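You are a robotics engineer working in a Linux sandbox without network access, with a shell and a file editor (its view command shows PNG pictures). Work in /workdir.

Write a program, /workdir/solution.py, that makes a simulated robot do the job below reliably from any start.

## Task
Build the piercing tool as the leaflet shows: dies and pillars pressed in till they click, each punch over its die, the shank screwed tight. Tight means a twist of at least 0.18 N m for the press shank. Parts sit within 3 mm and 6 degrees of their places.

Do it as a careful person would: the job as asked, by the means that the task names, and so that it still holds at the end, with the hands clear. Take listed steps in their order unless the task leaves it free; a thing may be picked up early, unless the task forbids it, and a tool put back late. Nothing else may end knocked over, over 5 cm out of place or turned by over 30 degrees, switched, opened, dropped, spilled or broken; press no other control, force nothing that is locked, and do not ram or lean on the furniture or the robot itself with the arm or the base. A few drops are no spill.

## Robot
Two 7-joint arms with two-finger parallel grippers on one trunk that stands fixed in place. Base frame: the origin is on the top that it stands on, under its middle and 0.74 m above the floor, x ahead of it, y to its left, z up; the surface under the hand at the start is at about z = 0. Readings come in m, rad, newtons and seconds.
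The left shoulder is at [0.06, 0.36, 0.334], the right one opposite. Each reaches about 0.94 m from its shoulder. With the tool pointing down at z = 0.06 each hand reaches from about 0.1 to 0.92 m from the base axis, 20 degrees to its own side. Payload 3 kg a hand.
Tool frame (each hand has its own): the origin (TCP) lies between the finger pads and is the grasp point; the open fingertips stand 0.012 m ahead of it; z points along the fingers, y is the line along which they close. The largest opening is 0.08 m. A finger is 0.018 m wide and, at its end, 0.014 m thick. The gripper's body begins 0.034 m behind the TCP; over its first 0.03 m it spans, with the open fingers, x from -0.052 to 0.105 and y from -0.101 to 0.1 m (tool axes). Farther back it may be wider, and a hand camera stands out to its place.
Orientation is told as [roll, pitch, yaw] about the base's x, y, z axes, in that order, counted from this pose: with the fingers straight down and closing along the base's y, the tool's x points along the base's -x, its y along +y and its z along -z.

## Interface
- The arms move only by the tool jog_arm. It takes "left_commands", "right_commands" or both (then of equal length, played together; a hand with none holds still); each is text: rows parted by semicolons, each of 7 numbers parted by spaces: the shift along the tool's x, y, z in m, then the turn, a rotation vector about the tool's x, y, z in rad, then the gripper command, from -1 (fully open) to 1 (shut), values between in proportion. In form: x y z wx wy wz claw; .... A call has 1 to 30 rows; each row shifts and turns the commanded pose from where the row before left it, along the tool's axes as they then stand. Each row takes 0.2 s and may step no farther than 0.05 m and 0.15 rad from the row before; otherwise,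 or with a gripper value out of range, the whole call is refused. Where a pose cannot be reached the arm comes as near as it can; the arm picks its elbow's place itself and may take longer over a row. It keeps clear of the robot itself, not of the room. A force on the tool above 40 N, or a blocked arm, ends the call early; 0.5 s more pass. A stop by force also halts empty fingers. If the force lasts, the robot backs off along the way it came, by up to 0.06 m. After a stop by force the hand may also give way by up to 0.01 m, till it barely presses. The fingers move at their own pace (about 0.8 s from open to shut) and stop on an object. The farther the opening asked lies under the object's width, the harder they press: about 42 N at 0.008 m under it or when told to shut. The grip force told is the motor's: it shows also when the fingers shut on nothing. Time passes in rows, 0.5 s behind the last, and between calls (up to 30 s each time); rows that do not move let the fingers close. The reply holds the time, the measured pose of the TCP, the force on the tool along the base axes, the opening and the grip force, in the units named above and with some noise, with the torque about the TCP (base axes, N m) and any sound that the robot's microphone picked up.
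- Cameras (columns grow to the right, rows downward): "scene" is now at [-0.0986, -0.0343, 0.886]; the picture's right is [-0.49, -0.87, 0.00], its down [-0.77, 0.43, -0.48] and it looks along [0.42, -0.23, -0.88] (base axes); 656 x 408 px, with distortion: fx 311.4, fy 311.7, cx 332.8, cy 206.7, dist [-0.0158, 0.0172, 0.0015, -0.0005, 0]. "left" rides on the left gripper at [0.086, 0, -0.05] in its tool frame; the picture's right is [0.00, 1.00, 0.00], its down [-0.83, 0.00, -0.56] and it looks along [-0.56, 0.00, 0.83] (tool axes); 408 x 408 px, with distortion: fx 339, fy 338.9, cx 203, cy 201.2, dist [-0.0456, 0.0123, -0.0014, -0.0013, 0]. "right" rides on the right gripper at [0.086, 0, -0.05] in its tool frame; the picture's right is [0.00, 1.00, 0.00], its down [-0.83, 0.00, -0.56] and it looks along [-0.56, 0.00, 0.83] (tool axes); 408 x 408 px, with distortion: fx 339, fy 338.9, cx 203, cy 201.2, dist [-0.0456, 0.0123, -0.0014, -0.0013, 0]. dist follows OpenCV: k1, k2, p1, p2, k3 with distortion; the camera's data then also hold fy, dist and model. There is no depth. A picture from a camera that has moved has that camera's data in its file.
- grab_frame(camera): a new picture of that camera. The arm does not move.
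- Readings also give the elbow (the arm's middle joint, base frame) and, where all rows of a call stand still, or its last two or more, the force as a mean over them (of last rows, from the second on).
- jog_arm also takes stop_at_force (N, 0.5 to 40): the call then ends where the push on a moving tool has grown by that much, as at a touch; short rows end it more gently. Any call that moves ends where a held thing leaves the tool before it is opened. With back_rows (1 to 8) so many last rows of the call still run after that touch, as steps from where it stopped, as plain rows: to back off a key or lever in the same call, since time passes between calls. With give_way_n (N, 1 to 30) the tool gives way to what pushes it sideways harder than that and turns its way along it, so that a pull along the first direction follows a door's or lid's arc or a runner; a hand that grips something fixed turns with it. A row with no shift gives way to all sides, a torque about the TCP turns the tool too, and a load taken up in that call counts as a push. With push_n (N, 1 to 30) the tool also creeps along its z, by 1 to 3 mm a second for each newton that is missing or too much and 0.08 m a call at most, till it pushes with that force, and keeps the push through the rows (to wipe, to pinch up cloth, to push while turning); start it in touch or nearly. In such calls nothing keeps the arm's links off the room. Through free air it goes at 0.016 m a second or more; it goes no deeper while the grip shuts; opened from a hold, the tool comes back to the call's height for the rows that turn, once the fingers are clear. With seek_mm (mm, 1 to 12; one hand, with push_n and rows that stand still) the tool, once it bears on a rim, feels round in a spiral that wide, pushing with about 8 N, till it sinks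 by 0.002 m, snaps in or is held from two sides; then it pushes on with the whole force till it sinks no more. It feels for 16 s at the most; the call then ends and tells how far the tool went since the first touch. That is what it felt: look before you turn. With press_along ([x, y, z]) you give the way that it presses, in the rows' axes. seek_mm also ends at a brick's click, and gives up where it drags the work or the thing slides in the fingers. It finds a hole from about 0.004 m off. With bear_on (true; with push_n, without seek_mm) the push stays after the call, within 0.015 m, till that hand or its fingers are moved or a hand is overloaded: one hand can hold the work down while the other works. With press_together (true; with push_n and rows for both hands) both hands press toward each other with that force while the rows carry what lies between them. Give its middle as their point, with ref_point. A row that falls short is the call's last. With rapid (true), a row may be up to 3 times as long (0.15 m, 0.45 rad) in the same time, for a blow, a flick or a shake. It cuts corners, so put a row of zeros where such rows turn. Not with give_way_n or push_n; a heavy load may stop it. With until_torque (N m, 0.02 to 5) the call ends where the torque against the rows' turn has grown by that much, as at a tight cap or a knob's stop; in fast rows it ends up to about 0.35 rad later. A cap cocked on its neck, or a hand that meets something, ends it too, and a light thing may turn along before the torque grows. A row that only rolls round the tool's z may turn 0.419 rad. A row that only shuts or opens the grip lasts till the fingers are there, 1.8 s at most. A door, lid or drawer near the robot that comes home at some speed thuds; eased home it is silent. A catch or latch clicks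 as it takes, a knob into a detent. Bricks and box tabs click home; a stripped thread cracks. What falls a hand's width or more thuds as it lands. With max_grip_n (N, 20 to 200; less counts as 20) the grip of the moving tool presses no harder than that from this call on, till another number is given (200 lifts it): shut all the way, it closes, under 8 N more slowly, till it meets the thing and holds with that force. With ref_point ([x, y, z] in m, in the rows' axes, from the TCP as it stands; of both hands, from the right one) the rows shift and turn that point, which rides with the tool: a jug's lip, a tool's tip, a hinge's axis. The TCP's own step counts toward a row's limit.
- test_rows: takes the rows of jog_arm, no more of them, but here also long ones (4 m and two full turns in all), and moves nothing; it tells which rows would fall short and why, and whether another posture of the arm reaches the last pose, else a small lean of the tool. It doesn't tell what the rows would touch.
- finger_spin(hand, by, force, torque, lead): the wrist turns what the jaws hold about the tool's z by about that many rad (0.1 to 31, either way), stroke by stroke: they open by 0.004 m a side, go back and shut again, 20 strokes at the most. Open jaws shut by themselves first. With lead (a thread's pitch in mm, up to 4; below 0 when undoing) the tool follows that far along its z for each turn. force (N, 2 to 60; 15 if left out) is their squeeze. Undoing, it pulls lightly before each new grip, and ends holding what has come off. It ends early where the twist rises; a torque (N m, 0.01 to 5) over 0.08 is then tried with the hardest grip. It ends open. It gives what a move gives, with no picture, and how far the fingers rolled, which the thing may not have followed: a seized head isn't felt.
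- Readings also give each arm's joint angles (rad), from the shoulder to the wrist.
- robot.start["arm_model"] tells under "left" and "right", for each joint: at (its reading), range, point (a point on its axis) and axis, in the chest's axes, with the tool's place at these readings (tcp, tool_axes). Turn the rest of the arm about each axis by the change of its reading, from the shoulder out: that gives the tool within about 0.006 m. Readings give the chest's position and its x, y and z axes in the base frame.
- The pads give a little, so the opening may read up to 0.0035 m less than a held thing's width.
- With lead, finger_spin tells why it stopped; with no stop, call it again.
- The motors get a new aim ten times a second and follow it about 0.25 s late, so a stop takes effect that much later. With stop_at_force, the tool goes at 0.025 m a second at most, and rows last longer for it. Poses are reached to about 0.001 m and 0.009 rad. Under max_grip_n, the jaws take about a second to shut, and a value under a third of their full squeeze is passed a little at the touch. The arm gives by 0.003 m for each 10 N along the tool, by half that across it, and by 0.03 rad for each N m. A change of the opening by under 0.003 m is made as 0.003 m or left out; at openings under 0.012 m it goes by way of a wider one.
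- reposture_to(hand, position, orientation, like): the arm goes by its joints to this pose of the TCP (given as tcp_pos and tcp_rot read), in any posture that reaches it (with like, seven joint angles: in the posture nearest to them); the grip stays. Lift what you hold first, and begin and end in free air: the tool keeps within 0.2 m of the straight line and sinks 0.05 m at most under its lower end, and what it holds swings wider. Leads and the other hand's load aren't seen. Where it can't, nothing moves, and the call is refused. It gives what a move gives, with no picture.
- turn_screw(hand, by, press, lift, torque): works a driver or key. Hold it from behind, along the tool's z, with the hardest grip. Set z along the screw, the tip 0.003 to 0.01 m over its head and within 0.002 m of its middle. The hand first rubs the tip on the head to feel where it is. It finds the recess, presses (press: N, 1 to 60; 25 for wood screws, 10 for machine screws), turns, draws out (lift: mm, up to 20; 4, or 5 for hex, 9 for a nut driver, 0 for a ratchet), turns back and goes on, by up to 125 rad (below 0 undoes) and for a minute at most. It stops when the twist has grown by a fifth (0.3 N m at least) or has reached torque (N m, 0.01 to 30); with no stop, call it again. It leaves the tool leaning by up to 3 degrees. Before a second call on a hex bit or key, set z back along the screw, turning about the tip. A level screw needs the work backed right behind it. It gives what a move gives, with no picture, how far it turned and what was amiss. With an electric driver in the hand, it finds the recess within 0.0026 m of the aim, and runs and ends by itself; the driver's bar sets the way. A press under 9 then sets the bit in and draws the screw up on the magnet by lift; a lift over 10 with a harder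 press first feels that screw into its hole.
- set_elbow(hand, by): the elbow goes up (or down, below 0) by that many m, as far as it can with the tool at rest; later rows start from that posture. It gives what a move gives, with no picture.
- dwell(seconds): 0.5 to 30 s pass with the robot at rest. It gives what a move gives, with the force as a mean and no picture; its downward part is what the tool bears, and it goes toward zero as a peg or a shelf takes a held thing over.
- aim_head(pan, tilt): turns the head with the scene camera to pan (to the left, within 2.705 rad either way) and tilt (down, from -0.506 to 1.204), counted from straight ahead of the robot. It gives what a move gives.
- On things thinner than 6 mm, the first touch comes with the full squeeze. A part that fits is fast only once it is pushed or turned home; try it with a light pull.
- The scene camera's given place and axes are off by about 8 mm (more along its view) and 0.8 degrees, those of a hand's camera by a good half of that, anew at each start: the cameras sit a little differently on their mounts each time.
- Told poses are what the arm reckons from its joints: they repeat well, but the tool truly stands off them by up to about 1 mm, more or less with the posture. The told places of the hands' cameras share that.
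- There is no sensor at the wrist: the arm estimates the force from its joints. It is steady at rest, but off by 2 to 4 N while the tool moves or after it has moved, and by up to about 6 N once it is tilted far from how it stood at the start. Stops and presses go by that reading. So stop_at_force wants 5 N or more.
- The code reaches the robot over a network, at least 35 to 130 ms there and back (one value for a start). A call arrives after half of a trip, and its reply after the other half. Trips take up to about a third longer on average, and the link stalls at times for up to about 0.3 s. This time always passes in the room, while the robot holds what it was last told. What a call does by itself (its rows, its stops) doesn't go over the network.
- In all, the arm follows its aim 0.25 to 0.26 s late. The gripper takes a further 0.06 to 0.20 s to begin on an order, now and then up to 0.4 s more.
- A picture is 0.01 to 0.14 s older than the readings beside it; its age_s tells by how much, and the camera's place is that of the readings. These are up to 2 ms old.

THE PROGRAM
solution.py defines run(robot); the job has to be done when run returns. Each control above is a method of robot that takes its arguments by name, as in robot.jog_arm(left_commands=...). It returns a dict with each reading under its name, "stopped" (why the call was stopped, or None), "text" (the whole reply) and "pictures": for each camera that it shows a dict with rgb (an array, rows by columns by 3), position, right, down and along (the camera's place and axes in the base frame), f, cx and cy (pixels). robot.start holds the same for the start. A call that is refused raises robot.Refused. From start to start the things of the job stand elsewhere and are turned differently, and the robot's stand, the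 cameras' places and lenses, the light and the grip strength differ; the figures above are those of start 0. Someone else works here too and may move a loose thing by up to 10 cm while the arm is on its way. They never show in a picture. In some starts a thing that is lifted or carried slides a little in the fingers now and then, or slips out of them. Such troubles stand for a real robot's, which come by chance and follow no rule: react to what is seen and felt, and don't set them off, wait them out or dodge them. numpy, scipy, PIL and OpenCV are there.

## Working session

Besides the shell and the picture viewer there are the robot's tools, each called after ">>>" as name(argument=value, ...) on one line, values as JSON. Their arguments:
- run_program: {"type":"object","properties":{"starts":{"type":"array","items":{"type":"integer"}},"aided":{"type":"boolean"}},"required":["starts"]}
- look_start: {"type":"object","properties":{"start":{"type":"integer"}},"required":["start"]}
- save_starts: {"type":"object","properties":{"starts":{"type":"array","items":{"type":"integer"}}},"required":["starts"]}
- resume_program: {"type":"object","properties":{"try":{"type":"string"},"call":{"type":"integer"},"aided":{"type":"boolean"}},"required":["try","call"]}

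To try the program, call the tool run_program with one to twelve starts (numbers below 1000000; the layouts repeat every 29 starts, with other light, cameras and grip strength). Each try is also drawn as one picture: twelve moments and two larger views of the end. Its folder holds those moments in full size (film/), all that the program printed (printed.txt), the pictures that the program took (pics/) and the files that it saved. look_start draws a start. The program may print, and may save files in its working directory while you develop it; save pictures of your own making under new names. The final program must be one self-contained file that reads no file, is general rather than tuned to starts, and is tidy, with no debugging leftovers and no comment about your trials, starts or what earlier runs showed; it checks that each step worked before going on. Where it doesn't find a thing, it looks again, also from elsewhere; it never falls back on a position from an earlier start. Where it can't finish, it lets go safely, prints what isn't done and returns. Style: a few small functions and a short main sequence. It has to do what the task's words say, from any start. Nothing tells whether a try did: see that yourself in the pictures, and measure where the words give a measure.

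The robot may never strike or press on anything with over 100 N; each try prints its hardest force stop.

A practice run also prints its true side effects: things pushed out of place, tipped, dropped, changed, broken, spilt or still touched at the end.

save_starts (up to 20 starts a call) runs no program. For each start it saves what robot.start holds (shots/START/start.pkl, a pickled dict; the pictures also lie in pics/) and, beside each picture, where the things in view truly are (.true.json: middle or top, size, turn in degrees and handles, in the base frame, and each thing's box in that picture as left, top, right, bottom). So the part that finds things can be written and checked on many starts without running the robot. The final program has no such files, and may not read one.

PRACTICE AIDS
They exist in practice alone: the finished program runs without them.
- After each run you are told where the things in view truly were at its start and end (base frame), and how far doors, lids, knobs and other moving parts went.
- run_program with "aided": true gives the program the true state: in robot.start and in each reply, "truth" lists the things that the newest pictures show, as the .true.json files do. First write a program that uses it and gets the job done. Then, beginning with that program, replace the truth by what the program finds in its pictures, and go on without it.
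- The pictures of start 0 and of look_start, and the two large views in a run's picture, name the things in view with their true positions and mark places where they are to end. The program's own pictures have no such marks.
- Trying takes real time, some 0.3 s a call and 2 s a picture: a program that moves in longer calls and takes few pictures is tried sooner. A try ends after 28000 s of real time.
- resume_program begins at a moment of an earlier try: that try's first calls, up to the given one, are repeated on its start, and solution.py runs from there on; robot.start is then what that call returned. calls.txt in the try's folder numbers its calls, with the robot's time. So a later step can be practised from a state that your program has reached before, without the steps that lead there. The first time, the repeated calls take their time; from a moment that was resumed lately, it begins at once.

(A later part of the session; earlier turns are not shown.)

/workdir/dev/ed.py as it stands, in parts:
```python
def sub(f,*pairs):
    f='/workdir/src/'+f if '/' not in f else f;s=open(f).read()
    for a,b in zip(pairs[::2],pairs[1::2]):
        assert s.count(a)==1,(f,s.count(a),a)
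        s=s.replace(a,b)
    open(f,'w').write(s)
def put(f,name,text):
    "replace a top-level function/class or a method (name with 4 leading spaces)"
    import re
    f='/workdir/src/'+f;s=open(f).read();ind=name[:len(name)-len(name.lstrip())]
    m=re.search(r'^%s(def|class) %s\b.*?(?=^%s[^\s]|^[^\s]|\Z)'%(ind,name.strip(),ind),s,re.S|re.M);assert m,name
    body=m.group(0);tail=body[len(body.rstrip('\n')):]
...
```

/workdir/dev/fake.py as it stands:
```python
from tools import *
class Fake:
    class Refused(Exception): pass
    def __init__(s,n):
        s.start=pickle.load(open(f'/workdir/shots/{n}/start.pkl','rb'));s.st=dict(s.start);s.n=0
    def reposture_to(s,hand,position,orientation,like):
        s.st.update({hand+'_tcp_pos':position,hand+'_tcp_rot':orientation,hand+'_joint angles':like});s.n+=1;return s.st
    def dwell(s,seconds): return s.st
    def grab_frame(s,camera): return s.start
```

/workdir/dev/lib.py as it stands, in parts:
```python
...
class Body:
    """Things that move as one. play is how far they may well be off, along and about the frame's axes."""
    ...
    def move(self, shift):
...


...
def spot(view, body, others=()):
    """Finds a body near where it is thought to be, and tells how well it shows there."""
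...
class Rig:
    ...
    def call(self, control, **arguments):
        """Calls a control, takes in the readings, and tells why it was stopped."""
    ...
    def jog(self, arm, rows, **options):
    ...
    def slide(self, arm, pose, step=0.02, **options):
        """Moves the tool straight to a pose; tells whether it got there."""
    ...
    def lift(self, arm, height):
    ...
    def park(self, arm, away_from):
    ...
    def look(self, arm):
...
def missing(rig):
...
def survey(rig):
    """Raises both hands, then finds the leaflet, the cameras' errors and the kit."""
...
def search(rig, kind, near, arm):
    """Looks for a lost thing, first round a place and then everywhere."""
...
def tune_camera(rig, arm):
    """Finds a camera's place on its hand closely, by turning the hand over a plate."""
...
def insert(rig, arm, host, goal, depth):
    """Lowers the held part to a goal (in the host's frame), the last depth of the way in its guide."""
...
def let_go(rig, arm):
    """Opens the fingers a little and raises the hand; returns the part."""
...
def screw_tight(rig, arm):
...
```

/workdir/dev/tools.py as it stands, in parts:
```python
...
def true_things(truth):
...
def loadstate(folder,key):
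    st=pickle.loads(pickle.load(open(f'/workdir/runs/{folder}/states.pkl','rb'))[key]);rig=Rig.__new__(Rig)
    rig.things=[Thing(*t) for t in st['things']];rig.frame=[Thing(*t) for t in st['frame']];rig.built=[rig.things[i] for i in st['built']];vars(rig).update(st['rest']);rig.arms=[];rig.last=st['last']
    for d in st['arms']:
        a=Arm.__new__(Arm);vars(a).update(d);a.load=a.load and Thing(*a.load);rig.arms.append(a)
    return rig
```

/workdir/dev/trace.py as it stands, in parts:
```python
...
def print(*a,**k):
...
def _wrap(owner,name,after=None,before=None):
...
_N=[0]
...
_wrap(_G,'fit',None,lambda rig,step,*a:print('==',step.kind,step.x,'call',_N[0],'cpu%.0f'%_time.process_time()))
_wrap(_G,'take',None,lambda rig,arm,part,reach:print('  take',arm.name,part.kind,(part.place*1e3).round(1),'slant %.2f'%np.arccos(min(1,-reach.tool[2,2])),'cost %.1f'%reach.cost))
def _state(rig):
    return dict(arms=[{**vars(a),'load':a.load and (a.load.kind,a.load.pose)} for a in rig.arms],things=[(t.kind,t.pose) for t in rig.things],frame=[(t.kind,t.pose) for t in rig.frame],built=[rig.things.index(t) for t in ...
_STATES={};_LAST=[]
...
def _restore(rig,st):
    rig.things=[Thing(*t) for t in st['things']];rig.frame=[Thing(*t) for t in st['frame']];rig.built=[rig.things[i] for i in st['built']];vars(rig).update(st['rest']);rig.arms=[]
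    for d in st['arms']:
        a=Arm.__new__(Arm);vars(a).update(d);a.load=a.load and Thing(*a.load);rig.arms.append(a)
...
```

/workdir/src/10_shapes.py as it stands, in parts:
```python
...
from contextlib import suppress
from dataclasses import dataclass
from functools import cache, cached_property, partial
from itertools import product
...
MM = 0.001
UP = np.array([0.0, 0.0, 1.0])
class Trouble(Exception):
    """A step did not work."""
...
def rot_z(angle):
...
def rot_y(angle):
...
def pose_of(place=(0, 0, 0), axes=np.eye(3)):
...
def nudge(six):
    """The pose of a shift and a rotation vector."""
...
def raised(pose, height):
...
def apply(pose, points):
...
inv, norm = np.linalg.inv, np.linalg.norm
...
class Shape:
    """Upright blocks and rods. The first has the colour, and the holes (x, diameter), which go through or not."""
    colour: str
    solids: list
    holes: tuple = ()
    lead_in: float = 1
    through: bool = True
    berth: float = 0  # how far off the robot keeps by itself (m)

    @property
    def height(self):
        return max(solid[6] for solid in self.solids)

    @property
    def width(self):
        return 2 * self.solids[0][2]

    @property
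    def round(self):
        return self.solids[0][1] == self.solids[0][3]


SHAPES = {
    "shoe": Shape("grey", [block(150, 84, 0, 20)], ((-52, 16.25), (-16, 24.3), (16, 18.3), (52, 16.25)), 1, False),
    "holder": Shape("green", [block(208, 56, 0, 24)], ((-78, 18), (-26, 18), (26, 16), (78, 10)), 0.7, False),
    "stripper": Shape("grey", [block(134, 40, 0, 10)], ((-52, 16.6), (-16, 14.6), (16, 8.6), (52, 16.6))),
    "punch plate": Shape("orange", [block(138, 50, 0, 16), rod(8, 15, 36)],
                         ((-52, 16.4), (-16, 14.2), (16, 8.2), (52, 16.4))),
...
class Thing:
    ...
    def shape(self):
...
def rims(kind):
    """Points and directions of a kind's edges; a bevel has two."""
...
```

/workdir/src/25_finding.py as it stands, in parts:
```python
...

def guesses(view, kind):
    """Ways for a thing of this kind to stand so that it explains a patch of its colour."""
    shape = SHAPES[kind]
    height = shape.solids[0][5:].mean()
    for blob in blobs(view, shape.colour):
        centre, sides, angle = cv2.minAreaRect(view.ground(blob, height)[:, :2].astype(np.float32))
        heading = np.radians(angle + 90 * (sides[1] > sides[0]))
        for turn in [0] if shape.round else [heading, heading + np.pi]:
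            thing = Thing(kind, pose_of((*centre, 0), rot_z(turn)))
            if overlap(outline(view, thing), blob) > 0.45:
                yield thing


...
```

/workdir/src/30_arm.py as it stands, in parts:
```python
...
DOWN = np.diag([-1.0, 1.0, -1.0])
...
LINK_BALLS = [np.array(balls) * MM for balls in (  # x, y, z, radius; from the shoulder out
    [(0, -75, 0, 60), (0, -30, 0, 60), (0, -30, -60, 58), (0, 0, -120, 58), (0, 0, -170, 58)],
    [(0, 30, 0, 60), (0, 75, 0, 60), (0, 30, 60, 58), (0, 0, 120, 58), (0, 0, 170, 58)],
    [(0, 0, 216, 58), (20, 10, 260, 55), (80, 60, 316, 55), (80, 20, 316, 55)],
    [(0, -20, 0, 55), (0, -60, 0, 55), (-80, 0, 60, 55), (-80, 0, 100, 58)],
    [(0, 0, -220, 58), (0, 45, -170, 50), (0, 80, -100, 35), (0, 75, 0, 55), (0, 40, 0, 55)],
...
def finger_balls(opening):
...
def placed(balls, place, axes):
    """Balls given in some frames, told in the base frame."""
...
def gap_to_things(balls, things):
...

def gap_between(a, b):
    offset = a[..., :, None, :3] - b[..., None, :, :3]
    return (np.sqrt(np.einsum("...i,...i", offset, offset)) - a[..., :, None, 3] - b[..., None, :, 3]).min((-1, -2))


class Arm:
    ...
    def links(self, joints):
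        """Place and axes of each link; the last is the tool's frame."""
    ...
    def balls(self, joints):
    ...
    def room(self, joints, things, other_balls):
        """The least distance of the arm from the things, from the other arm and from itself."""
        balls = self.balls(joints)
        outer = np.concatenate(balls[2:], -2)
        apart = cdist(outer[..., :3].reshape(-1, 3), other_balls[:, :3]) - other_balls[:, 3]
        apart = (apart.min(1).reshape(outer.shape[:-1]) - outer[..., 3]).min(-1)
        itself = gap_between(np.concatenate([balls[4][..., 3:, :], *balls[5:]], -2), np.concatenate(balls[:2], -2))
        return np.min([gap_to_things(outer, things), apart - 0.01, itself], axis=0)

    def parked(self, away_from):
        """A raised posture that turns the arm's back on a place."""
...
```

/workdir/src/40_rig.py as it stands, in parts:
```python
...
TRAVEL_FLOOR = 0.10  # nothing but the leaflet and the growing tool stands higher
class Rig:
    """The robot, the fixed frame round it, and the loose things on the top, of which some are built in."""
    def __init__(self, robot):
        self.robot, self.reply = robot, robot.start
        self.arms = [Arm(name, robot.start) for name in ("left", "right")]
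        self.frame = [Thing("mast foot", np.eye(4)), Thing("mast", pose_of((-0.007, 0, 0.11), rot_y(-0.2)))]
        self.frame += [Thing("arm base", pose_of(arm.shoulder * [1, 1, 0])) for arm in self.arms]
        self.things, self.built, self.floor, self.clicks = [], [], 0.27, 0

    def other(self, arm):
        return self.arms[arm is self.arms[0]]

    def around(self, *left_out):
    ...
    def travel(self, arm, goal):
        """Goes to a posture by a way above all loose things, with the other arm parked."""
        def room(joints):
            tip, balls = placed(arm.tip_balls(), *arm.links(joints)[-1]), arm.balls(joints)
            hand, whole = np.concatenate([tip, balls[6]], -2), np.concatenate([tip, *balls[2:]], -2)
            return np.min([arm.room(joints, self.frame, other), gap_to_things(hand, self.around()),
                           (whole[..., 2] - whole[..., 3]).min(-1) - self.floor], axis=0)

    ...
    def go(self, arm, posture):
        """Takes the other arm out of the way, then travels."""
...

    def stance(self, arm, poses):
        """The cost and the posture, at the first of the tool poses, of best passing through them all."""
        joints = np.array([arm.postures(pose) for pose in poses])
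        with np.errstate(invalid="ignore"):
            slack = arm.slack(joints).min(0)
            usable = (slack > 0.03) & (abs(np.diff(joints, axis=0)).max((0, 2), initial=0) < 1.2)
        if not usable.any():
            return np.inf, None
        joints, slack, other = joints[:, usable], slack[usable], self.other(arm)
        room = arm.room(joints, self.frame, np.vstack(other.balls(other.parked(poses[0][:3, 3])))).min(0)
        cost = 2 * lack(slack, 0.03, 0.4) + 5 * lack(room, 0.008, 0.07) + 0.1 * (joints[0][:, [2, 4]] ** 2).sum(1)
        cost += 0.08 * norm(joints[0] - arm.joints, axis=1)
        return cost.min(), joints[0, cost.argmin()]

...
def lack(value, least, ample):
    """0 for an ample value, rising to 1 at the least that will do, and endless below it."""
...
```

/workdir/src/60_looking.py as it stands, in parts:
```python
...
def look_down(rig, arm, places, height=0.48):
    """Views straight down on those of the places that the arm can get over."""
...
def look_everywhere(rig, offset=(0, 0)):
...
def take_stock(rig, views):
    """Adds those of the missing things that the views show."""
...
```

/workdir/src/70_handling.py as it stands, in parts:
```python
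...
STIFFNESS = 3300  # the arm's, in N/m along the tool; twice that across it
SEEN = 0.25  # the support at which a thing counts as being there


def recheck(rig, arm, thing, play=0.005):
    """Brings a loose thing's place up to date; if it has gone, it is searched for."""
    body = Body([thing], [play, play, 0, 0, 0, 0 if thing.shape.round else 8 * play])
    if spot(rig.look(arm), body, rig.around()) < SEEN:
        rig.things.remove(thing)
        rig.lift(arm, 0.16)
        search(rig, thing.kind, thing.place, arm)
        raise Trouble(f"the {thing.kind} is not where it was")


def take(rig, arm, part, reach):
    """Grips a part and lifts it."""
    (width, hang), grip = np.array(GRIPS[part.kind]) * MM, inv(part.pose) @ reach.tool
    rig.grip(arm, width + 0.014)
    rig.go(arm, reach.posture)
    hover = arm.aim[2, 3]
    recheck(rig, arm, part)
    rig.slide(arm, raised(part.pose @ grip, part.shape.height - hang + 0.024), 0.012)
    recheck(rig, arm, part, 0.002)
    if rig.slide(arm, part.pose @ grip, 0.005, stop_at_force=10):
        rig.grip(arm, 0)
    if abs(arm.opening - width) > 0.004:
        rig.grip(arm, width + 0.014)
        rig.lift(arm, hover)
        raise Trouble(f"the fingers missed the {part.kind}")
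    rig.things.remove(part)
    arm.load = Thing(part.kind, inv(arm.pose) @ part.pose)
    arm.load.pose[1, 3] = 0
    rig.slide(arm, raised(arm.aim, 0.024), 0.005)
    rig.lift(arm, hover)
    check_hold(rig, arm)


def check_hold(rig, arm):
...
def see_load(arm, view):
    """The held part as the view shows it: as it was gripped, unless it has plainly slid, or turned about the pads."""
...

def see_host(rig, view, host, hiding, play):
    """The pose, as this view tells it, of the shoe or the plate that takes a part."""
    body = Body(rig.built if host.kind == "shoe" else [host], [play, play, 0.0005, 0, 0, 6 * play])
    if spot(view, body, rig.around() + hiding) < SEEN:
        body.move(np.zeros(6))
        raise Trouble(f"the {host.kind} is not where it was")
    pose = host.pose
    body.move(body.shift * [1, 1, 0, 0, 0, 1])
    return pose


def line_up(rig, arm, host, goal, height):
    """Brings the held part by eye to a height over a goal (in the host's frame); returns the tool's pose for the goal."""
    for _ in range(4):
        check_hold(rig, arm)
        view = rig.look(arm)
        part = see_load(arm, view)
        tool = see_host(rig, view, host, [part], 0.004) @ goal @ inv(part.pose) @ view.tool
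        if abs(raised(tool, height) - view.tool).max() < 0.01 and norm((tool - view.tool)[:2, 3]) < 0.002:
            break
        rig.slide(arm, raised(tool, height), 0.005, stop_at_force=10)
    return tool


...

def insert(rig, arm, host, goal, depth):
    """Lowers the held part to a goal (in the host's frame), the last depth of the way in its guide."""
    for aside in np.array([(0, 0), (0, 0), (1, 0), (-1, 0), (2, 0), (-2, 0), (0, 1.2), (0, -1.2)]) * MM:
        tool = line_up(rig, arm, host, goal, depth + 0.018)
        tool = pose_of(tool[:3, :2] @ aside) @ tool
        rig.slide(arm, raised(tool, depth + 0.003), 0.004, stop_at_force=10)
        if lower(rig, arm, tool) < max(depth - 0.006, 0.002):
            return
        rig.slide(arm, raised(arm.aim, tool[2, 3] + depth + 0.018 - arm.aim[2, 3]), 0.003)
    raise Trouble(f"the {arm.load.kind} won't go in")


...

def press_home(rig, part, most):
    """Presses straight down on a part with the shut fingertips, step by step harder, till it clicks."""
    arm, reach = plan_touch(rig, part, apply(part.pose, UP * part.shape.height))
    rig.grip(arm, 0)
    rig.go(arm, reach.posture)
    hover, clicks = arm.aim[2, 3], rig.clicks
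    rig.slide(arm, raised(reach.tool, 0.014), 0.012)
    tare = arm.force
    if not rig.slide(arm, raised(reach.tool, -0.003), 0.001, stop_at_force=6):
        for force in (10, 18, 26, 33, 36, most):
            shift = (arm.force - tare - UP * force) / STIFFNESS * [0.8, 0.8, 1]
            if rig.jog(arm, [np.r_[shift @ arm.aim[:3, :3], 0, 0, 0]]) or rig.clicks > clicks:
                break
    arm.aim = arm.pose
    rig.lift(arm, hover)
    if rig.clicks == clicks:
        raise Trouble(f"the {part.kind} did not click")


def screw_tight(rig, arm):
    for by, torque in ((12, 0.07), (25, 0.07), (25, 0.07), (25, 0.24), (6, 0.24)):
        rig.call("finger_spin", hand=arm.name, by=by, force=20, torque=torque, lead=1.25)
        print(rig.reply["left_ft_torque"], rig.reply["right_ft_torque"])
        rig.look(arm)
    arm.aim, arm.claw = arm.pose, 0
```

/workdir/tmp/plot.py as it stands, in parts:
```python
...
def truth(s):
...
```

View /workdir/runs/018_start30/film.png

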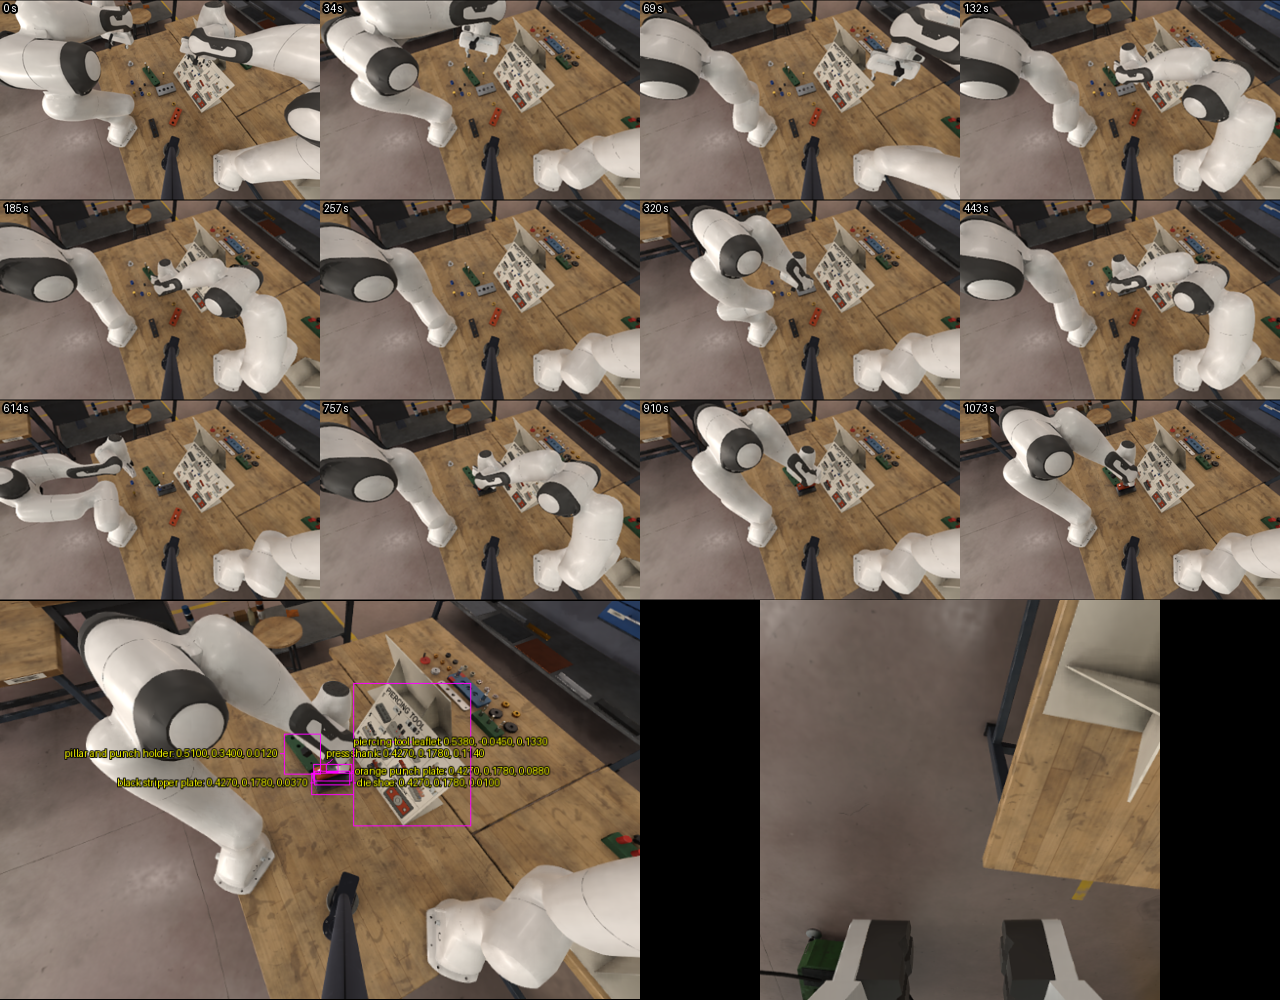

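```bash
cd /workdir && cat > src/50_planning.py <<'E'
# ---------------------------------------------------------------- choosing grips

GRIPS = {  # the width between the pads, and the TCP's height over the foot (mm)
    "large die": (24, 20), "small die": (18, 20), "pillar": (16, 84), "collar": (26, 14.5), "spring": (26, 23),
    "stripper": (40, 14), "punch plate": (8, 30), "large punch": (20, 63), "small punch": (16, 63), "shank": (25, 27)}
TURNS = np.arange(24) * np.pi / 12
SLANTS = (0, 0.25, -0.25, 0.5, -0.5, 0.75, 1)  # above 0, the camera's side of the hand is up


@dataclass(order=True)
class Reach:
    """A way for an arm to come straight down to a tool pose from a posture above it."""
    cost: float = np.inf
    arm: Arm = field(default=None, compare=False)
    tool: np.ndarray = field(default=None, compare=False)
    posture: np.ndarray = field(default=None, compare=False)


@dataclass(order=True)
class Carry:
    """A way to take a part, with the tool at grip in the part's frame, and to put it elsewhere."""
    cost: float = np.inf
    part: Thing = field(default=None, compare=False)
    grip: np.ndarray = field(default=None, compare=False)
    take: Reach = None
    put: Reach = None

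    @property
    def goal(self):
        return self.put.tool @ inv(self.grip)


def above(tool, hang):
    """The pose over a tool pose at which something that hangs so far under the TCP can travel."""
    return raised(tool, max(0.025, TRAVEL_FLOOR + 0.025 + hang - tool[2, 3]))


def crowding(arm, tools, things, opening, hang):
    """The cost of each tool pose for lack of room for the hand, the fingers and the camera's sight."""
    places, axes = tools[:, None, :3, 3] + np.outer([0, 0.015, 0.03], UP), tools[:, None, :3, :3]
    sight = np.c_[np.linspace(arm.camera[:3, 3], [0.025, 0, 0.6 * hang], 8), np.zeros(8)]
    hand, fingers, sight = (placed(balls, places, axes) for balls in (LINK_BALLS[6], finger_balls(opening), sight))
    return (3 * lack(np.minimum(gap_to_things(hand, things), lowest(hand)).min(1), 0.001, 0.012)
            + 3 * lack(gap_to_things(fingers, things).min(1), 0.001, 0.004)
            + (gap_to_things(sight, things)[:, 2] < 0.008))


def best_reach(rig, arm, options, things, opening, hang=0.015, limit=np.inf):
    """The cheapest of the options (cost, tool pose) under a limit. What was tried in vain costs more."""
    costs, tools = (np.array(column) for column in zip(*options))
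    costs, best = costs + crowding(arm, tools, things, opening, hang), Reach()
    for tried in (reach.tool for reach in rig.tried if reach.arm is arm):
        costs += 4 * (norm((tools - tried)[:, :3] * [1, 1, 1, 20], axis=(1, 2)) < 0.7)
    for i in np.argsort(costs):
        if costs[i] < min(best.cost - 0.1, limit):
            cost, posture = rig.stance(arm, [above(tools[i], hang), tools[i]])
            best = min(best, Reach(costs[i] + cost, arm, tools[i], posture))
    return best


def turned(pose, kind):
    """A pose, and for a round thing all those that look the same."""
    return [pose @ pose_of(axes=rot_z(turn)) for turn in (TURNS if SHAPES[kind].round else [0])]


def grips(kind, slants):
    """Costs and poses of the tool in the thing's frame."""
    for slant, turn in product(slants, {"stripper": TURNS[::12], "punch plate": TURNS[::2]}.get(kind, [0])):
        height = (GRIPS[kind][1] + 6 * abs(slant)) * MM
        yield 5 * abs(slant), pose_of(UP * height, rot_z(turn) @ rot_y(slant) @ DOWN)


def plan_carry(rig, part, goals, slants=SLANTS, limit=np.inf):
    """The best way, under a limit, to take a part to one of the goals (cost, pose)."""
    (width, hang), best = np.array(GRIPS[part.kind]) * MM, Carry()
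    things = [thing for thing in rig.things if thing is not part]
    for (cost, grip), arm in product(grips(part.kind, slants), rig.arms):
        takes = [(cost, pose @ grip) for pose in turned(part.pose, part.kind)]
        take = best_reach(rig, arm, takes, things, width + 0.014, hang, limit)
        if take.cost < limit:
            puts = [(extra, pose @ grip) for extra, goal in goals for pose in turned(goal, part.kind)]
            put = best_reach(rig, arm, puts, things, width + 0.008, hang, limit - take.cost)
            if take.cost + put.cost < limit:
                best = Carry(limit := take.cost + put.cost, part, grip, take, put)
    return best


def clearance(rig, part, pose):
    """How far a part at that pose would stand from everything else."""
    points = apply(pose, rims(part.kind)[::5, :3])
    return gap_to_things(np.c_[points, np.zeros(len(points))], rig.around(part))


def free_spots(rig, part):
    """Costs and poses for setting a part down in the open, near the shoe; the best first."""
    spots, places = [], np.mgrid[0.16:0.62:0.04, -0.52:0.53:0.04, :1].reshape(3, -1).T
    for place, turn in product(places, [0] if part.shape.round else TURNS[::3]):
        if 0.1 < (way := norm(place - rig.built[0].place)) < 0.35:
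            pose = pose_of(place, rot_z(turn))
            spots.append((4 * lack(clearance(rig, part, pose), 0.015, 0.09) + 2 * way, pose))
    return [spot for spot in sorted(spots, key=lambda spot: spot[0]) if spot[0] < np.inf]


def plan_relay(rig, part, goals, slants, limit):
    """The best way, under a limit, to take a part to a spot from which it can go on to one of the goals."""
    spots = []
    rig.things.remove(part)
    for cost, pose in free_spots(rig, part)[:40:2]:
        if len(spots) < 4 and (onward := plan_carry(rig, Thing(part.kind, pose), goals, slants, limit).cost) < np.inf:
            spots.append((cost + onward, pose))
    rig.things.append(part)
    return plan_carry(rig, part, spots, SLANTS, limit) if spots else Carry()


def plan_touch(rig, part, opening=0):
    """The best reach for setting the fingertips on the middle of a part's top."""
    top = apply(part.pose, UP * part.shape.height)
    options = [(8 * abs(slant), pose_of(top, rot_z(turn) @ rot_y(slant) @ DOWN)
                @ pose_of((0.006 * np.sign(slant), 0, -0.012))) for turn in TURNS for slant in SLANTS]
    things = [thing for thing in rig.things if thing is not part]
    reach = min((best_reach(rig, arm, options, things, opening) for arm in rig.arms),
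                key=lambda reach: reach.cost + (2 * norm(reach.arm.pose[:3, 3] - top) if reach.arm else 0))
    if reach.arm is None:
        raise Trouble(f"no hand reaches the top of the {part.kind}")
    return reach


def plan_drag(rig, part, reach):
    """The shift that takes a plate, under the fingertips, to where it is best gripped."""
    def cost(shift):
        twin, tool = Thing(part.kind, pose_of(shift) @ part.pose), pose_of(shift) @ reach.tool
        gap = min(clearance(rig, part, pose_of(shift * share) @ part.pose) for share in (0.4, 0.7, 1))
        hand = crowding(reach.arm, np.array([tool]), things, 0, 0.015)[0]
        if gap < 0.008 or hand + rig.stance(reach.arm, [reach.tool, tool])[0] == np.inf:
            return np.inf
        takes = [(cost, twin.pose @ grip) for cost, grip in grips(part.kind, SLANTS)]
        take = min(best_reach(rig, arm, takes, things, twin.shape.width + 0.014) for arm in rig.arms)
        base = min(norm((arm.shoulder - twin.place)[:2]) for arm in rig.arms)
        return hand + lack(gap, 0.008, 0.04) + min(take.cost, 20) - 20 * base

    things = [thing for thing in rig.things if thing is not part]
    shifts = [rot_z(turn)[:, 0] * length for turn in TURNS for length in (0.05, 0.1)]
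    costs = [cost(shift) for shift in shifts]
    if min(costs) == np.inf:
        raise Trouble(f"the {part.kind} is hemmed in")
    return shifts[np.argmin(costs)]


E
cd dev && python3 - <<'E'
from ed import *
sub('10_shapes.py','import dataclass','import dataclass, field','cached_property, partial','cached_property')
sub('30_arm.py','''def gap_between(a, b):''','''def lowest(balls):
    return (balls[..., 2] - balls[..., 3]).min(-1)


def gap_between(a, b):''','apart - 0.01, itself]','apart - 0.01, itself, lowest(np.concatenate(balls[2:6], -2))]',
'from the things, from the other arm and from itself.','from the things, the other arm, itself and the top.')
sub('40_rig.py','''            return np.min([arm.room(joints, self.frame, other), gap_to_things(hand, self.around()),
                           (whole[..., 2] - whole[..., 3]).min(-1) - self.floor], axis=0)''','''            return np.min([arm.room(joints, self.frame, other), gap_to_things(hand, self.around()),
                           lowest(whole) - self.floor], axis=0)''',
'self.things, self.built, self.floor, self.clicks = [], [], 0.27, 0','self.things, self.built, self.tried, self.floor, self.clicks = [], [], [], 0.27, 0',
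'''    def stance(self''','''    def approach(self, reach, opening):
        """Opens the fingers so far and goes to the posture over a reach."""
        self.tried.append(reach)
        self.grip(reach.arm, opening)
        self.go(reach.arm, reach.posture)

    def nearest(self, place):
        return min(self.arms, key=lambda arm: norm(arm.pose[:3, 3] - place))

    def stance(self''')
E
cd .. && cat > dev/plan_all.py <<'E'
from fake import *
from plot import truth
import os
os.chdir('/workdir')
def world(s):
    rig=Rig(Fake(s));tr=truth(s);rig.things=true_things(tr);rig.floor=TRAVEL_FLOOR
    t=[t for t in tr if 'piercing tool' in t['name']][0];P=pose_of(t['centre'][:2]+[0],rot_z(np.radians(t['yaw'])))@pose_of((0,-.022,0))
    rig.frame+=[Thing('leaflet',P@nudge([0,0,.133,1.06,0,0])),Thing('far side',P@pose_of((0,.69,0)))]
    rig.built=[t for t in rig.things if t.kind=='shoe']
    for a in rig.arms: a.joints=a.parked(np.array([.4,0,0]));a.pose=pose_of(*a.links(a.joints)[-1])
    return rig
def tag(r,c): return '%s%.0f%s'%(r.arm.name[0],c,'/'*round(np.arccos(min(1,-r.tool[2,2]))/.25))
if __name__=='__main__':
  for s in map(int,sys.argv[1:]):
    rig=world(s);t0=time.time();out=[]
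    for step in STEPS:
        parts=[t for t in rig.things if t.kind==step.kind and t not in rig.built];o=''
        seat=place_for(rig,step,step.seat)
        if not parts: o='-';part=Thing(step.kind,seat);rig.things.append(part)
        else:
          part=parts[0]
          for _ in range(4):
            c,final=plan_step(rig,step)
            if c.part is None:
                if step.kind!='stripper': o+='XXX';break
                try: r=plan_touch(rig,part);sh=plan_drag(rig,part,r)
                except Trouble as t: o+=str(t);break
                part.pose=pose_of(sh)@part.pose;o+='drag:'+tag(r,r.cost)+'>'
            else:
                part=c.part;o+=tag(c.take,c.cost);part.pose=c.goal
                if final: break
                o+='>'
        part.pose=seat;rig.built.append(part)
        if step.fixing=='press':
            try: r=plan_touch(rig,part);o+='p'+tag(r,r.cost)
            except Trouble: o+='pXXX'
        out.append(o)
    print('%2d'%s,*out,'%.0fs'%(time.time()-t0),flush=True)
E
cat > src/80_job.py <<'E'
# ---------------------------------------------------------------- the job

@dataclass
class Step:
    """A part, its place along the shoe, and its foot's height as it meets its guide, is let go, and is home (mm)."""
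    kind: str
    x: float
    mouth: float
    release: float
    seat: float
    fixing: str = ""


STEPS = [Step("large die", -16, 20, 14, 9, "press"), Step("small die", 16, 20, 14, 9, "press"),
         Step("pillar", -52, 20, 7, 4, "press"), Step("pillar", 52, 20, 7, 4, "press"),
         Step("collar", -52, 98, 53, 20), Step("collar", 52, 98, 53, 20),
         Step("stripper", 0, 98, 40, 32),
         Step("spring", -52, 98, 44, 42), Step("spring", 52, 98, 44, 42),
         Step("punch plate", 0, 98, 71, 70),
         Step("large punch", -16, 86, 37, 34), Step("small punch", 16, 86, 37, 34),
         Step("shank", 0, 106, 100.5, 96, "screw")]


def place_for(rig, step, height):
    """The pose of the step's part with its foot at a height (mm)."""
    host = rig.host.pose
    return host @ pose_of((step.x * MM, 0, height * MM - host[2, 3]))


def plan_step(rig, step):
    """The next carry for a step, and whether it ends in the part's place or only at a better spot."""
    parts = [thing for thing in rig.things if thing.kind == step.kind and thing not in rig.built]
    goals = [(0.04 * extra, place_for(rig, step, step.release + extra)) for extra in range(0, 1 if step.fixing else 21, 5)]
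    slants = [0] if step.fixing == "screw" else SLANTS
    best = direct = min(plan_carry(rig, part, goals, slants) for part in parts)
    for part in parts if direct.cost > 8 else []:
        best = min(best, plan_relay(rig, part, goals, slants, best.cost - 1))
    return best, best is direct


def bring(rig, step):
    """Lowers the step's part into its place or, if no hand can do that, moves it to where one can."""
    carry, final = plan_step(rig, step)
    if carry.part is None:
        if step.kind != "stripper":
            raise Trouble(f"no hand can bring the {step.kind} to its place")
        return drag(rig, next(thing for thing in rig.things if thing.kind == step.kind))
    arm, within = carry.take.arm, inv(rig.host.pose) @ carry.goal
    if final and not arm.tuned:
        tune_camera(rig, arm)
    take(rig, carry.part, carry.take)
    if not final:
        return set_down(rig, carry.put)
    rig.approach(carry.put, 0)
    insert(rig, arm, within, step.mouth * MM - carry.goal[2, 3])
    if step.fixing == "screw":
        screw_tight(rig, arm)
    part = let_go(rig, arm)
    part.pose = place_for(rig, step, step.seat)
    rig.built.append(part)


def recover(rig, step):
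    """Looks for the step's missing part: in its place, where it may have slid by itself, then all round."""
    part = Thing(step.kind, place_for(rig, step, step.seat))
    arm = rig.nearest(part.place)
    if norm((arm.pose[:3, 3] - part.place)[:2]) < 0.02 and height_off(rig, arm, part) < np.inf:
        rig.things.append(part)
        rig.built.append(part)
    else:
        search(rig, step.kind, arm.pose[:3, 3], arm)


def secure(rig, step, part, attempt):
    """Sees to it that a part that was put in is home."""
    if step.fixing == "press" and press(rig, part, min(55 + 10 * attempt, 85)):
        return
    arm = rig.nearest(part.place)
    off = height_off(rig, arm, part)
    if off == np.inf:
        rig.built.remove(part)
        rig.things.remove(part)
    elif off > 0.0025 and not step.fixing:
        press(rig, Thing(part.kind, raised(part.pose, off)), 15)
    if off > 0.0025 or step.fixing == "press":
        raise Trouble(f"the {part.kind} is not home")


def fit(rig, step):
    """Builds in the step's part, taking up the work wherever a mishap has left it."""
    count, rig.tried = len(rig.built), []
    for attempt in range(10):
        try:
            clear_up(rig)
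            if step.kind in missing(rig):
                recover(rig, step)
            if len(rig.built) == count:
                bring(rig, step)
            if len(rig.built) > count:
                return secure(rig, step, rig.built[-1], attempt)
        except Trouble as trouble:
            print(f"{step.kind}: {trouble}")
    raise Trouble(f"the {step.kind} could not be built in")


def run(robot):
    rig, left = Rig(robot), list(STEPS)
    try:
        survey(rig)
        while left:
            fit(rig, left[0])
            left.pop(0)
    except Trouble as trouble:
        print(f"Stopped, since {trouble}. Not done: {', '.join(step.kind for step in left)}")
    withdraw(rig)
E
cd dev; python3 - <<'E'
from ed import *
sub('40_rig.py','''    def other(self, arm):''','''    @property
    def host(self):
        """The shoe or, once it is on, the punch plate: what takes the next part."""
        return [thing for thing in self.built if thing.kind in ("shoe", "punch plate")][-1]

    def other(self, arm):''')
E
cd ..; sh dev/build.sh; (timeout 560 python3 dev/plan_all.py 0 1 2 3 33 5 6 7 8 9 10 11 12 13 > tmp/pa1.txt 2>&1 & timeout 560 python3 dev/plan_all.py 14 15 16 17 47 19 20 21 22 23 24 25 26 27 28 > tmp/pa2.txt 2>&1; wait; cat tmp/pa1.txt tmp/pa2.txt)
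```

```text
Traceback (most recent call last):
  File "/workdir/dev/plan_all.py", line 35, in <module>
    try: r=plan_touch(rig,part);o+='p'+tag(r,r.cost)
           ~~~~~~~~~~^^^^^^^^^^
TypeError: plan_touch() missing 1 required positional argument: 'point'
Traceback (most recent call last):
  File "/workdir/dev/plan_all.py", line 35, in <module>
    try: r=plan_touch(rig,part);o+='p'+tag(r,r.cost)
           ~~~~~~~~~~^^^^^^^^^^
TypeError: plan_touch() missing 1 required positional argument: 'point'
```

```bash
cd /workdir/dev && python3 - <<'E'
from ed import *
put('60_looking.py','search','''
def look_round(rig, arm, near):
    """Ever more views: first over a place, then round it, then everywhere."""
    for offsets in ([(0, 0)], [(0.1, 0), (-0.05, 0.1), (-0.05, -0.1)]):
        for each in (arm, rig.other(arm)):
            yield look_down(rig, each, near[:2] + np.array(offsets), 0.4)
    yield look_everywhere(rig)


def search(rig, arm, kind, near):
    """Looks for a lost part till it is found."""
    views = []
    for more in look_round(rig, arm, near):
        views += more
        take_stock(rig, views)
        if kind not in missing(rig):
            return
    raise Trouble(f"the {kind} is nowhere to be seen")


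def follow_tool(rig, arm, hiding):
    """Finds the growing tool again after it has been moved."""
    host, others = rig.host, rig.around(*rig.built) + hiding
    for view in (view for views in look_round(rig, arm, host.place) for view in views):
        fits = []
        for guess in [host, *guesses(view, host.kind, host.place[2])]:
            if norm(guess.place - host.place) < 0.15 and guess.pose[:3, 0] @ host.pose[:3, 0] > 0:
                twins = [Thing(each.kind, guess.pose @ inv(host.pose) @ each.pose) for each in rig.built]
                fits.append((spot(view, Body(twins), others + twins), twins))
        seen, twins = max(fits, key=lambda fit: fit[0])
        if seen > 0.4:
            for each, twin in zip(rig.built, twins):
                each.pose = twin.pose
            return
''')
sub('25_finding.py','def guesses(view, kind):','def guesses(view, kind, level=0):','height = shape.solids[0][5:].mean()','height = level + shape.solids[0][5:].mean()','pose_of((*centre, 0), rot_z(turn))','pose_of((*centre, level), rot_z(turn))')
f='70_handling.py'
put(f,'recheck','''
def recheck(rig, arm, thing, play=0.005):
    """Brings a loose thing's place up to date; if it has gone, it is searched for."""
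    body = Body([thing], [play, play, 0, 0, 0, 0 if thing.shape.round else 8 * play])
    if spot(rig.look(arm), body, rig.around()) < SEEN:
        rig.things.remove(thing)
        rig.lift(arm, 0.16)
        search(rig, arm, thing.kind, thing.place)
        raise Trouble(f"the {thing.kind} is not where it was")
''')
put(f,'take','''
def take(rig, carry):
    """Grips a part and lifts it."""
    arm, part, (width, hang) = carry.take.arm, carry.part, np.array(GRIPS[carry.part.kind]) * MM
    grip = inv(part.pose) @ carry.take.tool
    rig.approach(carry.take, width + 0.014)
    hover = arm.aim[2, 3]
    recheck(rig, arm, part)
    rig.slide(arm, raised(part.pose @ grip, part.shape.height - hang + 0.024), 0.012)
    recheck(rig, arm, part, 0.002)
    if rig.slide(arm, part.pose @ grip, 0.005, stop_at_force=10):
        rig.grip(arm, 0)
    if abs(arm.opening - width) > 0.004:
        rig.grip(arm, width + 0.014)
        rig.lift(arm, hover)
        raise Trouble(f"the fingers missed the {part.kind}")
    rig.things.remove(part)
    arm.load = Thing(part.kind, inv(arm.pose) @ part.pose)
    arm.load.pose[1, 3] = 0
    rig.slide(arm, raised(arm.aim, 0.024), 0.005)
    rig.lift(arm, hover)
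    check_hold(arm)
''')
put(f,'check_hold','''
def check_hold(arm):
    if arm.load and arm.opening < 0.004:
        kind, arm.load = arm.load.kind, None
        raise Trouble(f"the {kind} slipped out")
''')
put(f,'see_host','''
def see_host(rig, arm, view, hiding):
    """The pose of the shoe or the plate that takes a part, as this view tells it."""
    body = Body(rig.built if rig.host.kind == "shoe" else [rig.host], [0.004, 0.004, 0.0005, 0, 0, 0.024])
    if spot(view, body, rig.around() + hiding) < SEEN:
        body.move(np.zeros(6))
        follow_tool(rig, arm, [])
        raise Trouble(f"the {rig.host.kind} is not where it was")
    pose = rig.host.pose
    body.move(body.shift * [1, 1, 0, 0, 0, 1])
    return pose


def height_off(rig, arm, part):
    """How far over its pose in the tool a part shows; endless if it does not show there."""
    view, twin = rig.look(arm), Thing(part.kind, part.pose)
    body, others = Body([twin], [0.0007, 0.0007, 0.008, 0, 0, 0]), rig.around(part)
    return body.shift[2] if spot(view, body, others) > SEEN and body.shift[2] > -0.003 else np.inf
''')
sub(f,'def line_up(rig, arm, host, goal, height):','def line_up(rig, arm, goal, height):','''        check_hold(rig, arm)
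        view = rig.look(arm)
''','''        view = rig.look(arm)
        check_hold(arm)
''','see_host(rig, view, host, [part], 0.004)','see_host(rig, arm, view, [part])',
'def insert(rig, arm, host, goal, depth):','def insert(rig, arm, goal, depth):','line_up(rig, arm, host, goal, depth + 0.018)','line_up(rig, arm, goal, depth + 0.018)')
put(f,'plan_touch','''
def set_down(rig, reach, goal):
    """Stands the held part on the top."""
    arm = reach.arm
    rig.approach(reach, 0)
    view = rig.look(arm)
    check_hold(arm)
    with suppress(Trouble):
        see_load(arm, view)
    tool = goal @ inv(arm.load.pose)
    if rig.slide(arm, raised(tool, 0.006), 0.005, stop_at_force=8):
        rig.slide(arm, raised(tool, -0.0005), 0.001, stop_at_force=6)
    let_go(rig, arm).pose = goal


def clear_up(rig):
    """Raises the hands, and puts aside what they still hold."""
    for arm in rig.arms:
        rig.lift(arm, TRAVEL_FLOOR + 0.025 + (GRIPS[arm.load.kind][1] * MM if arm.load else 0.01))
        with suppress(Trouble):
            check_hold(arm)
        if part := arm.load:
            width, hang = np.array(GRIPS[part.kind]) * MM
            options = [(cost, pose @ inv(part.pose)) for cost, spot in free_spots(rig, part)[:30]
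                       for pose in turned(spot, part.kind)]
            reach = best_reach(rig, arm, options, rig.things, width + 0.008, hang)
            if reach.arm is None:
                raise Trouble(f"there is nowhere to put the {part.kind}")
            set_down(rig, reach, reach.tool @ part.pose)


def touch(rig, arm, tool):
    """Sets the fingertips on what lies at a tool pose; tells whether something does."""
    return not rig.slide(arm, raised(tool, -0.004), 0.001, stop_at_force=6) and arm.pose[2, 3] < tool[2, 3] + 0.008


def drag(rig, part):
    """Draws a plate that no hand can grip into the open, under the fingertips."""
    reach = plan_touch(rig, part)
    arm, shift, tip = reach.arm, pose_of(plan_drag(rig, part, reach)), inv(part.pose) @ reach.tool
    rig.approach(reach, 0)
    recheck(rig, arm, part)
    rig.slide(arm, raised(part.pose @ tip, 0.01), 0.012)
    if touch(rig, arm, part.pose @ tip):
        start = raised(arm.aim, -0.002)
        rig.slide(arm, start, stop_at_force=20)
        rig.slide(arm, shift @ start, 0.004, stop_at_force=20)
        part.pose = pose_of((arm.aim - start)[:3, 3] * [1, 1, 0]) @ part.pose
    rig.lift(arm, 0.14)
''')
put(f,'press_home','''
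def press(rig, part, most):
    """Presses straight down on a part with the fingertips, step by step harder; tells whether it clicked."""
    opening = 0.019 if part.kind in ("collar", "spring") else 0
    reach = plan_touch(rig, part, opening)
    rig.approach(reach, opening)
    arm, hover, clicks = reach.arm, reach.arm.aim[2, 3], rig.clicks
    rig.slide(arm, raised(reach.tool, 0.014), 0.012)
    tare = arm.force
    for force in np.unique(np.minimum([10, 18, 26, 33, 36, np.inf], most)) if touch(rig, arm, reach.tool) else []:
        shift = (arm.force - tare - UP * force) / STIFFNESS * [0.8, 0.8, 1]
        if rig.jog(arm, [np.r_[shift @ arm.aim[:3, :3], 0, 0, 0]]) or rig.clicks > clicks:
            break
    arm.aim = arm.pose
    rig.lift(arm, hover)
    return rig.clicks > clicks
''')
put(f,'screw_tight','''
def screw_tight(rig, arm):
    """Spins the shank down, and on till the twist has twice risen to the torque that makes it tight."""
    risen = 0
    for _ in range(12):
        why = rig.call("finger_spin", hand=arm.name, by=31, force=30, torque=TIGHT, lead=1.25)
        arm.aim, arm.claw = arm.pose, 0
        risen = risen + 1 if "rose to the torque" in str(why) else 0
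        if risen == 2:
            return
    raise Trouble("the shank did not get tight")


def withdraw(rig):
    """Puts down what is still held and raises both hands."""
    with suppress(Trouble):
        clear_up(rig)
    for arm in rig.arms:
        with suppress(Trouble):
            rig.park(arm, np.array([0.4, 0, 0]))
''')
sub(f,'SEEN = 0.25','TIGHT = 0.26  # N m, safely over the 0.18 asked for\nSEEN = 0.25')
sub('80_job.py','take(rig, carry.part, carry.take)','take(rig, carry)','set_down(rig, carry.put)','set_down(rig, carry.put, carry.goal)','search(rig, step.kind, arm.pose[:3, 3], arm)','search(rig, arm, step.kind, arm.pose[:3, 3])')
sub('/workdir/dev/trace.py',"lambda rig,arm,part,reach:print('  take',arm.name,part.kind,(part.place*1e3).round(1),'slant %.2f'%np.arccos(min(1,-reach.tool[2,2])),'cost %.1f'%reach.cost))","lambda rig,c:print('  take',c.take.arm.name,c.part.kind,(c.part.place*1e3).round(1),'slant %.2f'%np.arcsin(c.take.tool[2,0]),'cost %.1f+%.1f'%(c.take.cost,c.put.cost)))\nfor _n in('set_down','drag','press','recover','search','follow_tool','withdraw'): _wrap(_G,_n,None,lambda *a,n=_n:print('  >>',n,'#%d'%_N[0]))\n_wrap(_G,'height_off',lambda r,*a:print('  seated %.1f'%(r*1e3)))",
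"not in('arms','things','frame','built','robot','reply')}","not in('arms','things','frame','built','robot','reply','tried')}","vars(rig).update(st['rest']);rig.arms=[]","vars(rig).update(st['rest']);rig.arms=[];rig.tried=[]")
sub('/workdir/dev/tools.py',"rig.arms=[];rig.last","rig.arms=[];rig.tried=[];rig.last")
E
cd ..; sh dev/build.sh; (timeout 560 python3 dev/plan_all.py 0 1 2 3 33 5 6 7 8 9 10 11 12 13 > tmp/pa1.txt 2>&1 & timeout 560 python3 dev/plan_all.py 14 15 16 17 47 19 20 21 22 23 24 25 26 27 28 > tmp/pa2.txt 2>&1; wait; cat tmp/pa1.txt tmp/pa2.txt)
```

```text
 0 l2pr1 l2pl0 l1pr0 l3/pl0 r1 r2 r2 r2 l2/ l2 l1 l1 l2 22s
 1 r2/pl1 r2/pl0 l1pl1 l1pl0 r1 r1 r5 r1 l2 r1 r2 r1 l0 16s
 2 r2pr0 r4/pr0 r3//pr0 l3/pr0 r1 - r5 r1 XXX r2 r1 - l4/>r1 36s
 3 r2/pr1 l4//pr0 r4//pr3 l3/pr0 r4/ r3/ r6/ r4/ r8// r1 r2 r1 l6 76s
33 l3/pr1 r2/pr2/ l2pr0 l4//pl4 r1 r7/ r6/ r1 r4// r1 r1 r3/ l4 32s
 5 r2pr0 r3/pr0 r2/pr0 l3/pr0 r1 r3/ r4/ r1 r6/ r4// r1 l4// r1 36s
 6 l2/pl0 l2pl0 l1pl0 r3//pl0 l1 r3/ drag:l9//>drag:l1>l1 l1 r2 l1 l1 l1 l4 56s
 7 l2pl0 l2pl0 l1pr1 l4/pl0 r1 r3/ r2 r1 l2/ l1 l6// l5// l1 31s
 8 r2/pr0 -pr1 l1pr0 l3pl0 r1 - r4/ l1 l1 l1 l1 l1 l1 17s
 9 l3/pl0 l2pl0 l1pl0 l1pl0 r2 r3 r4 r2 - r2 l2 l4// l3 34s
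10 l3/pl0 r7//pl0 l1pl0 l4//pl0 l1 r2 r3 l1 r2 l1 l1 l1 l1 35s
11 r3/pr3 r4//pr3 l3//pr3 r4//pr3 r3/ r3/ r5 r3/ r6//// r3/ l6// r7//// XXX 58s
12 r3/pl0 l2pl0 l1pl0 l4//pl0 l1 r3/ r9///>l1 l2 r2 l2/ l6// l1 l11////>l1 41s
13 l4//pr1 l5//pr2 r3//pr2 l5//pr2 r2/ r4/ r10/ r2 r3/ r2 r3/ r2 l4/>r1 68s
14 r2/pr1 l3/pr0 l2pl1 l3/pr0 r2/ l5// r1 r2/ r3 r1 l2 l3 l4/>r1 38s
15 l2pl0 l3/pl0 l1pl0 l2pl0 r3/ l3/ r5/ l2/ - r2 l1 l1 l1 22s
16 r2pr1 r4/pr1 r1pr1 r1pr1 r4/ r6/ l10/ r4/ l8/// r2 r2 r2 r1 79s
17 l3pr1 l2pl0 l1pr0 l2pl0 l1 r2 l6/ r1 l1 r1 l1 l6// r1 23s
47 l3/pl1 l2pl1 l1pr0 l1pl0 r1 r1 drag:r7//>r3 r1 r4/ r6 l1 r1 l4/>r1 36s
19 r2pr0 r2/pr0 r2/pr0 l2pr0 r2 r2 drag:r5>r3 r1 r2 l3 r1 r1 r2 37s
20 l2pl0 l2/pl0 l1pl0 l4//pl1 r3/ l4/ r5 l1 l3/ r4// l8// l2/ l4 41s
21 r2pr0 r2pr0 r1pr0 r2/pr0 l3/ l6// r8// r2 r5 r1 r2 - r1 31s
22 l3/pr0 r2/pr0 l1pr0 l3/pr0 l3/ r5 r5 r1 r3/ r3/ l2 r1 l3 33s
23 r2pl1 l3/pl1 l1pr0 l1pl0 r1 r4// r2 r1 r1 r1 l1 l2 l1 25s
24 r2pr0 l3/pr0 l1pr0 l2pr0 r2 r3 r2 r3 l3/ r1 r1 r2/ r2 30s
25 l3/pl1 l4//pl3 l2pl0 l7/pl6/ l3// r8/// r13///>r9 l2 l7/ r5/// l1 l4 l2 63s
26 l3/pr0 r2pr0 r1pr0 r2/pr0 r1 r2 drag:r2>r2 r1 r1 r1 l2 l2 l4 30s
27 l2pl0 l2pl0 l1pl0 l2pl0 l1 r2 r3 l2 l2 r3/ l1 r5/// l1 25s
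```

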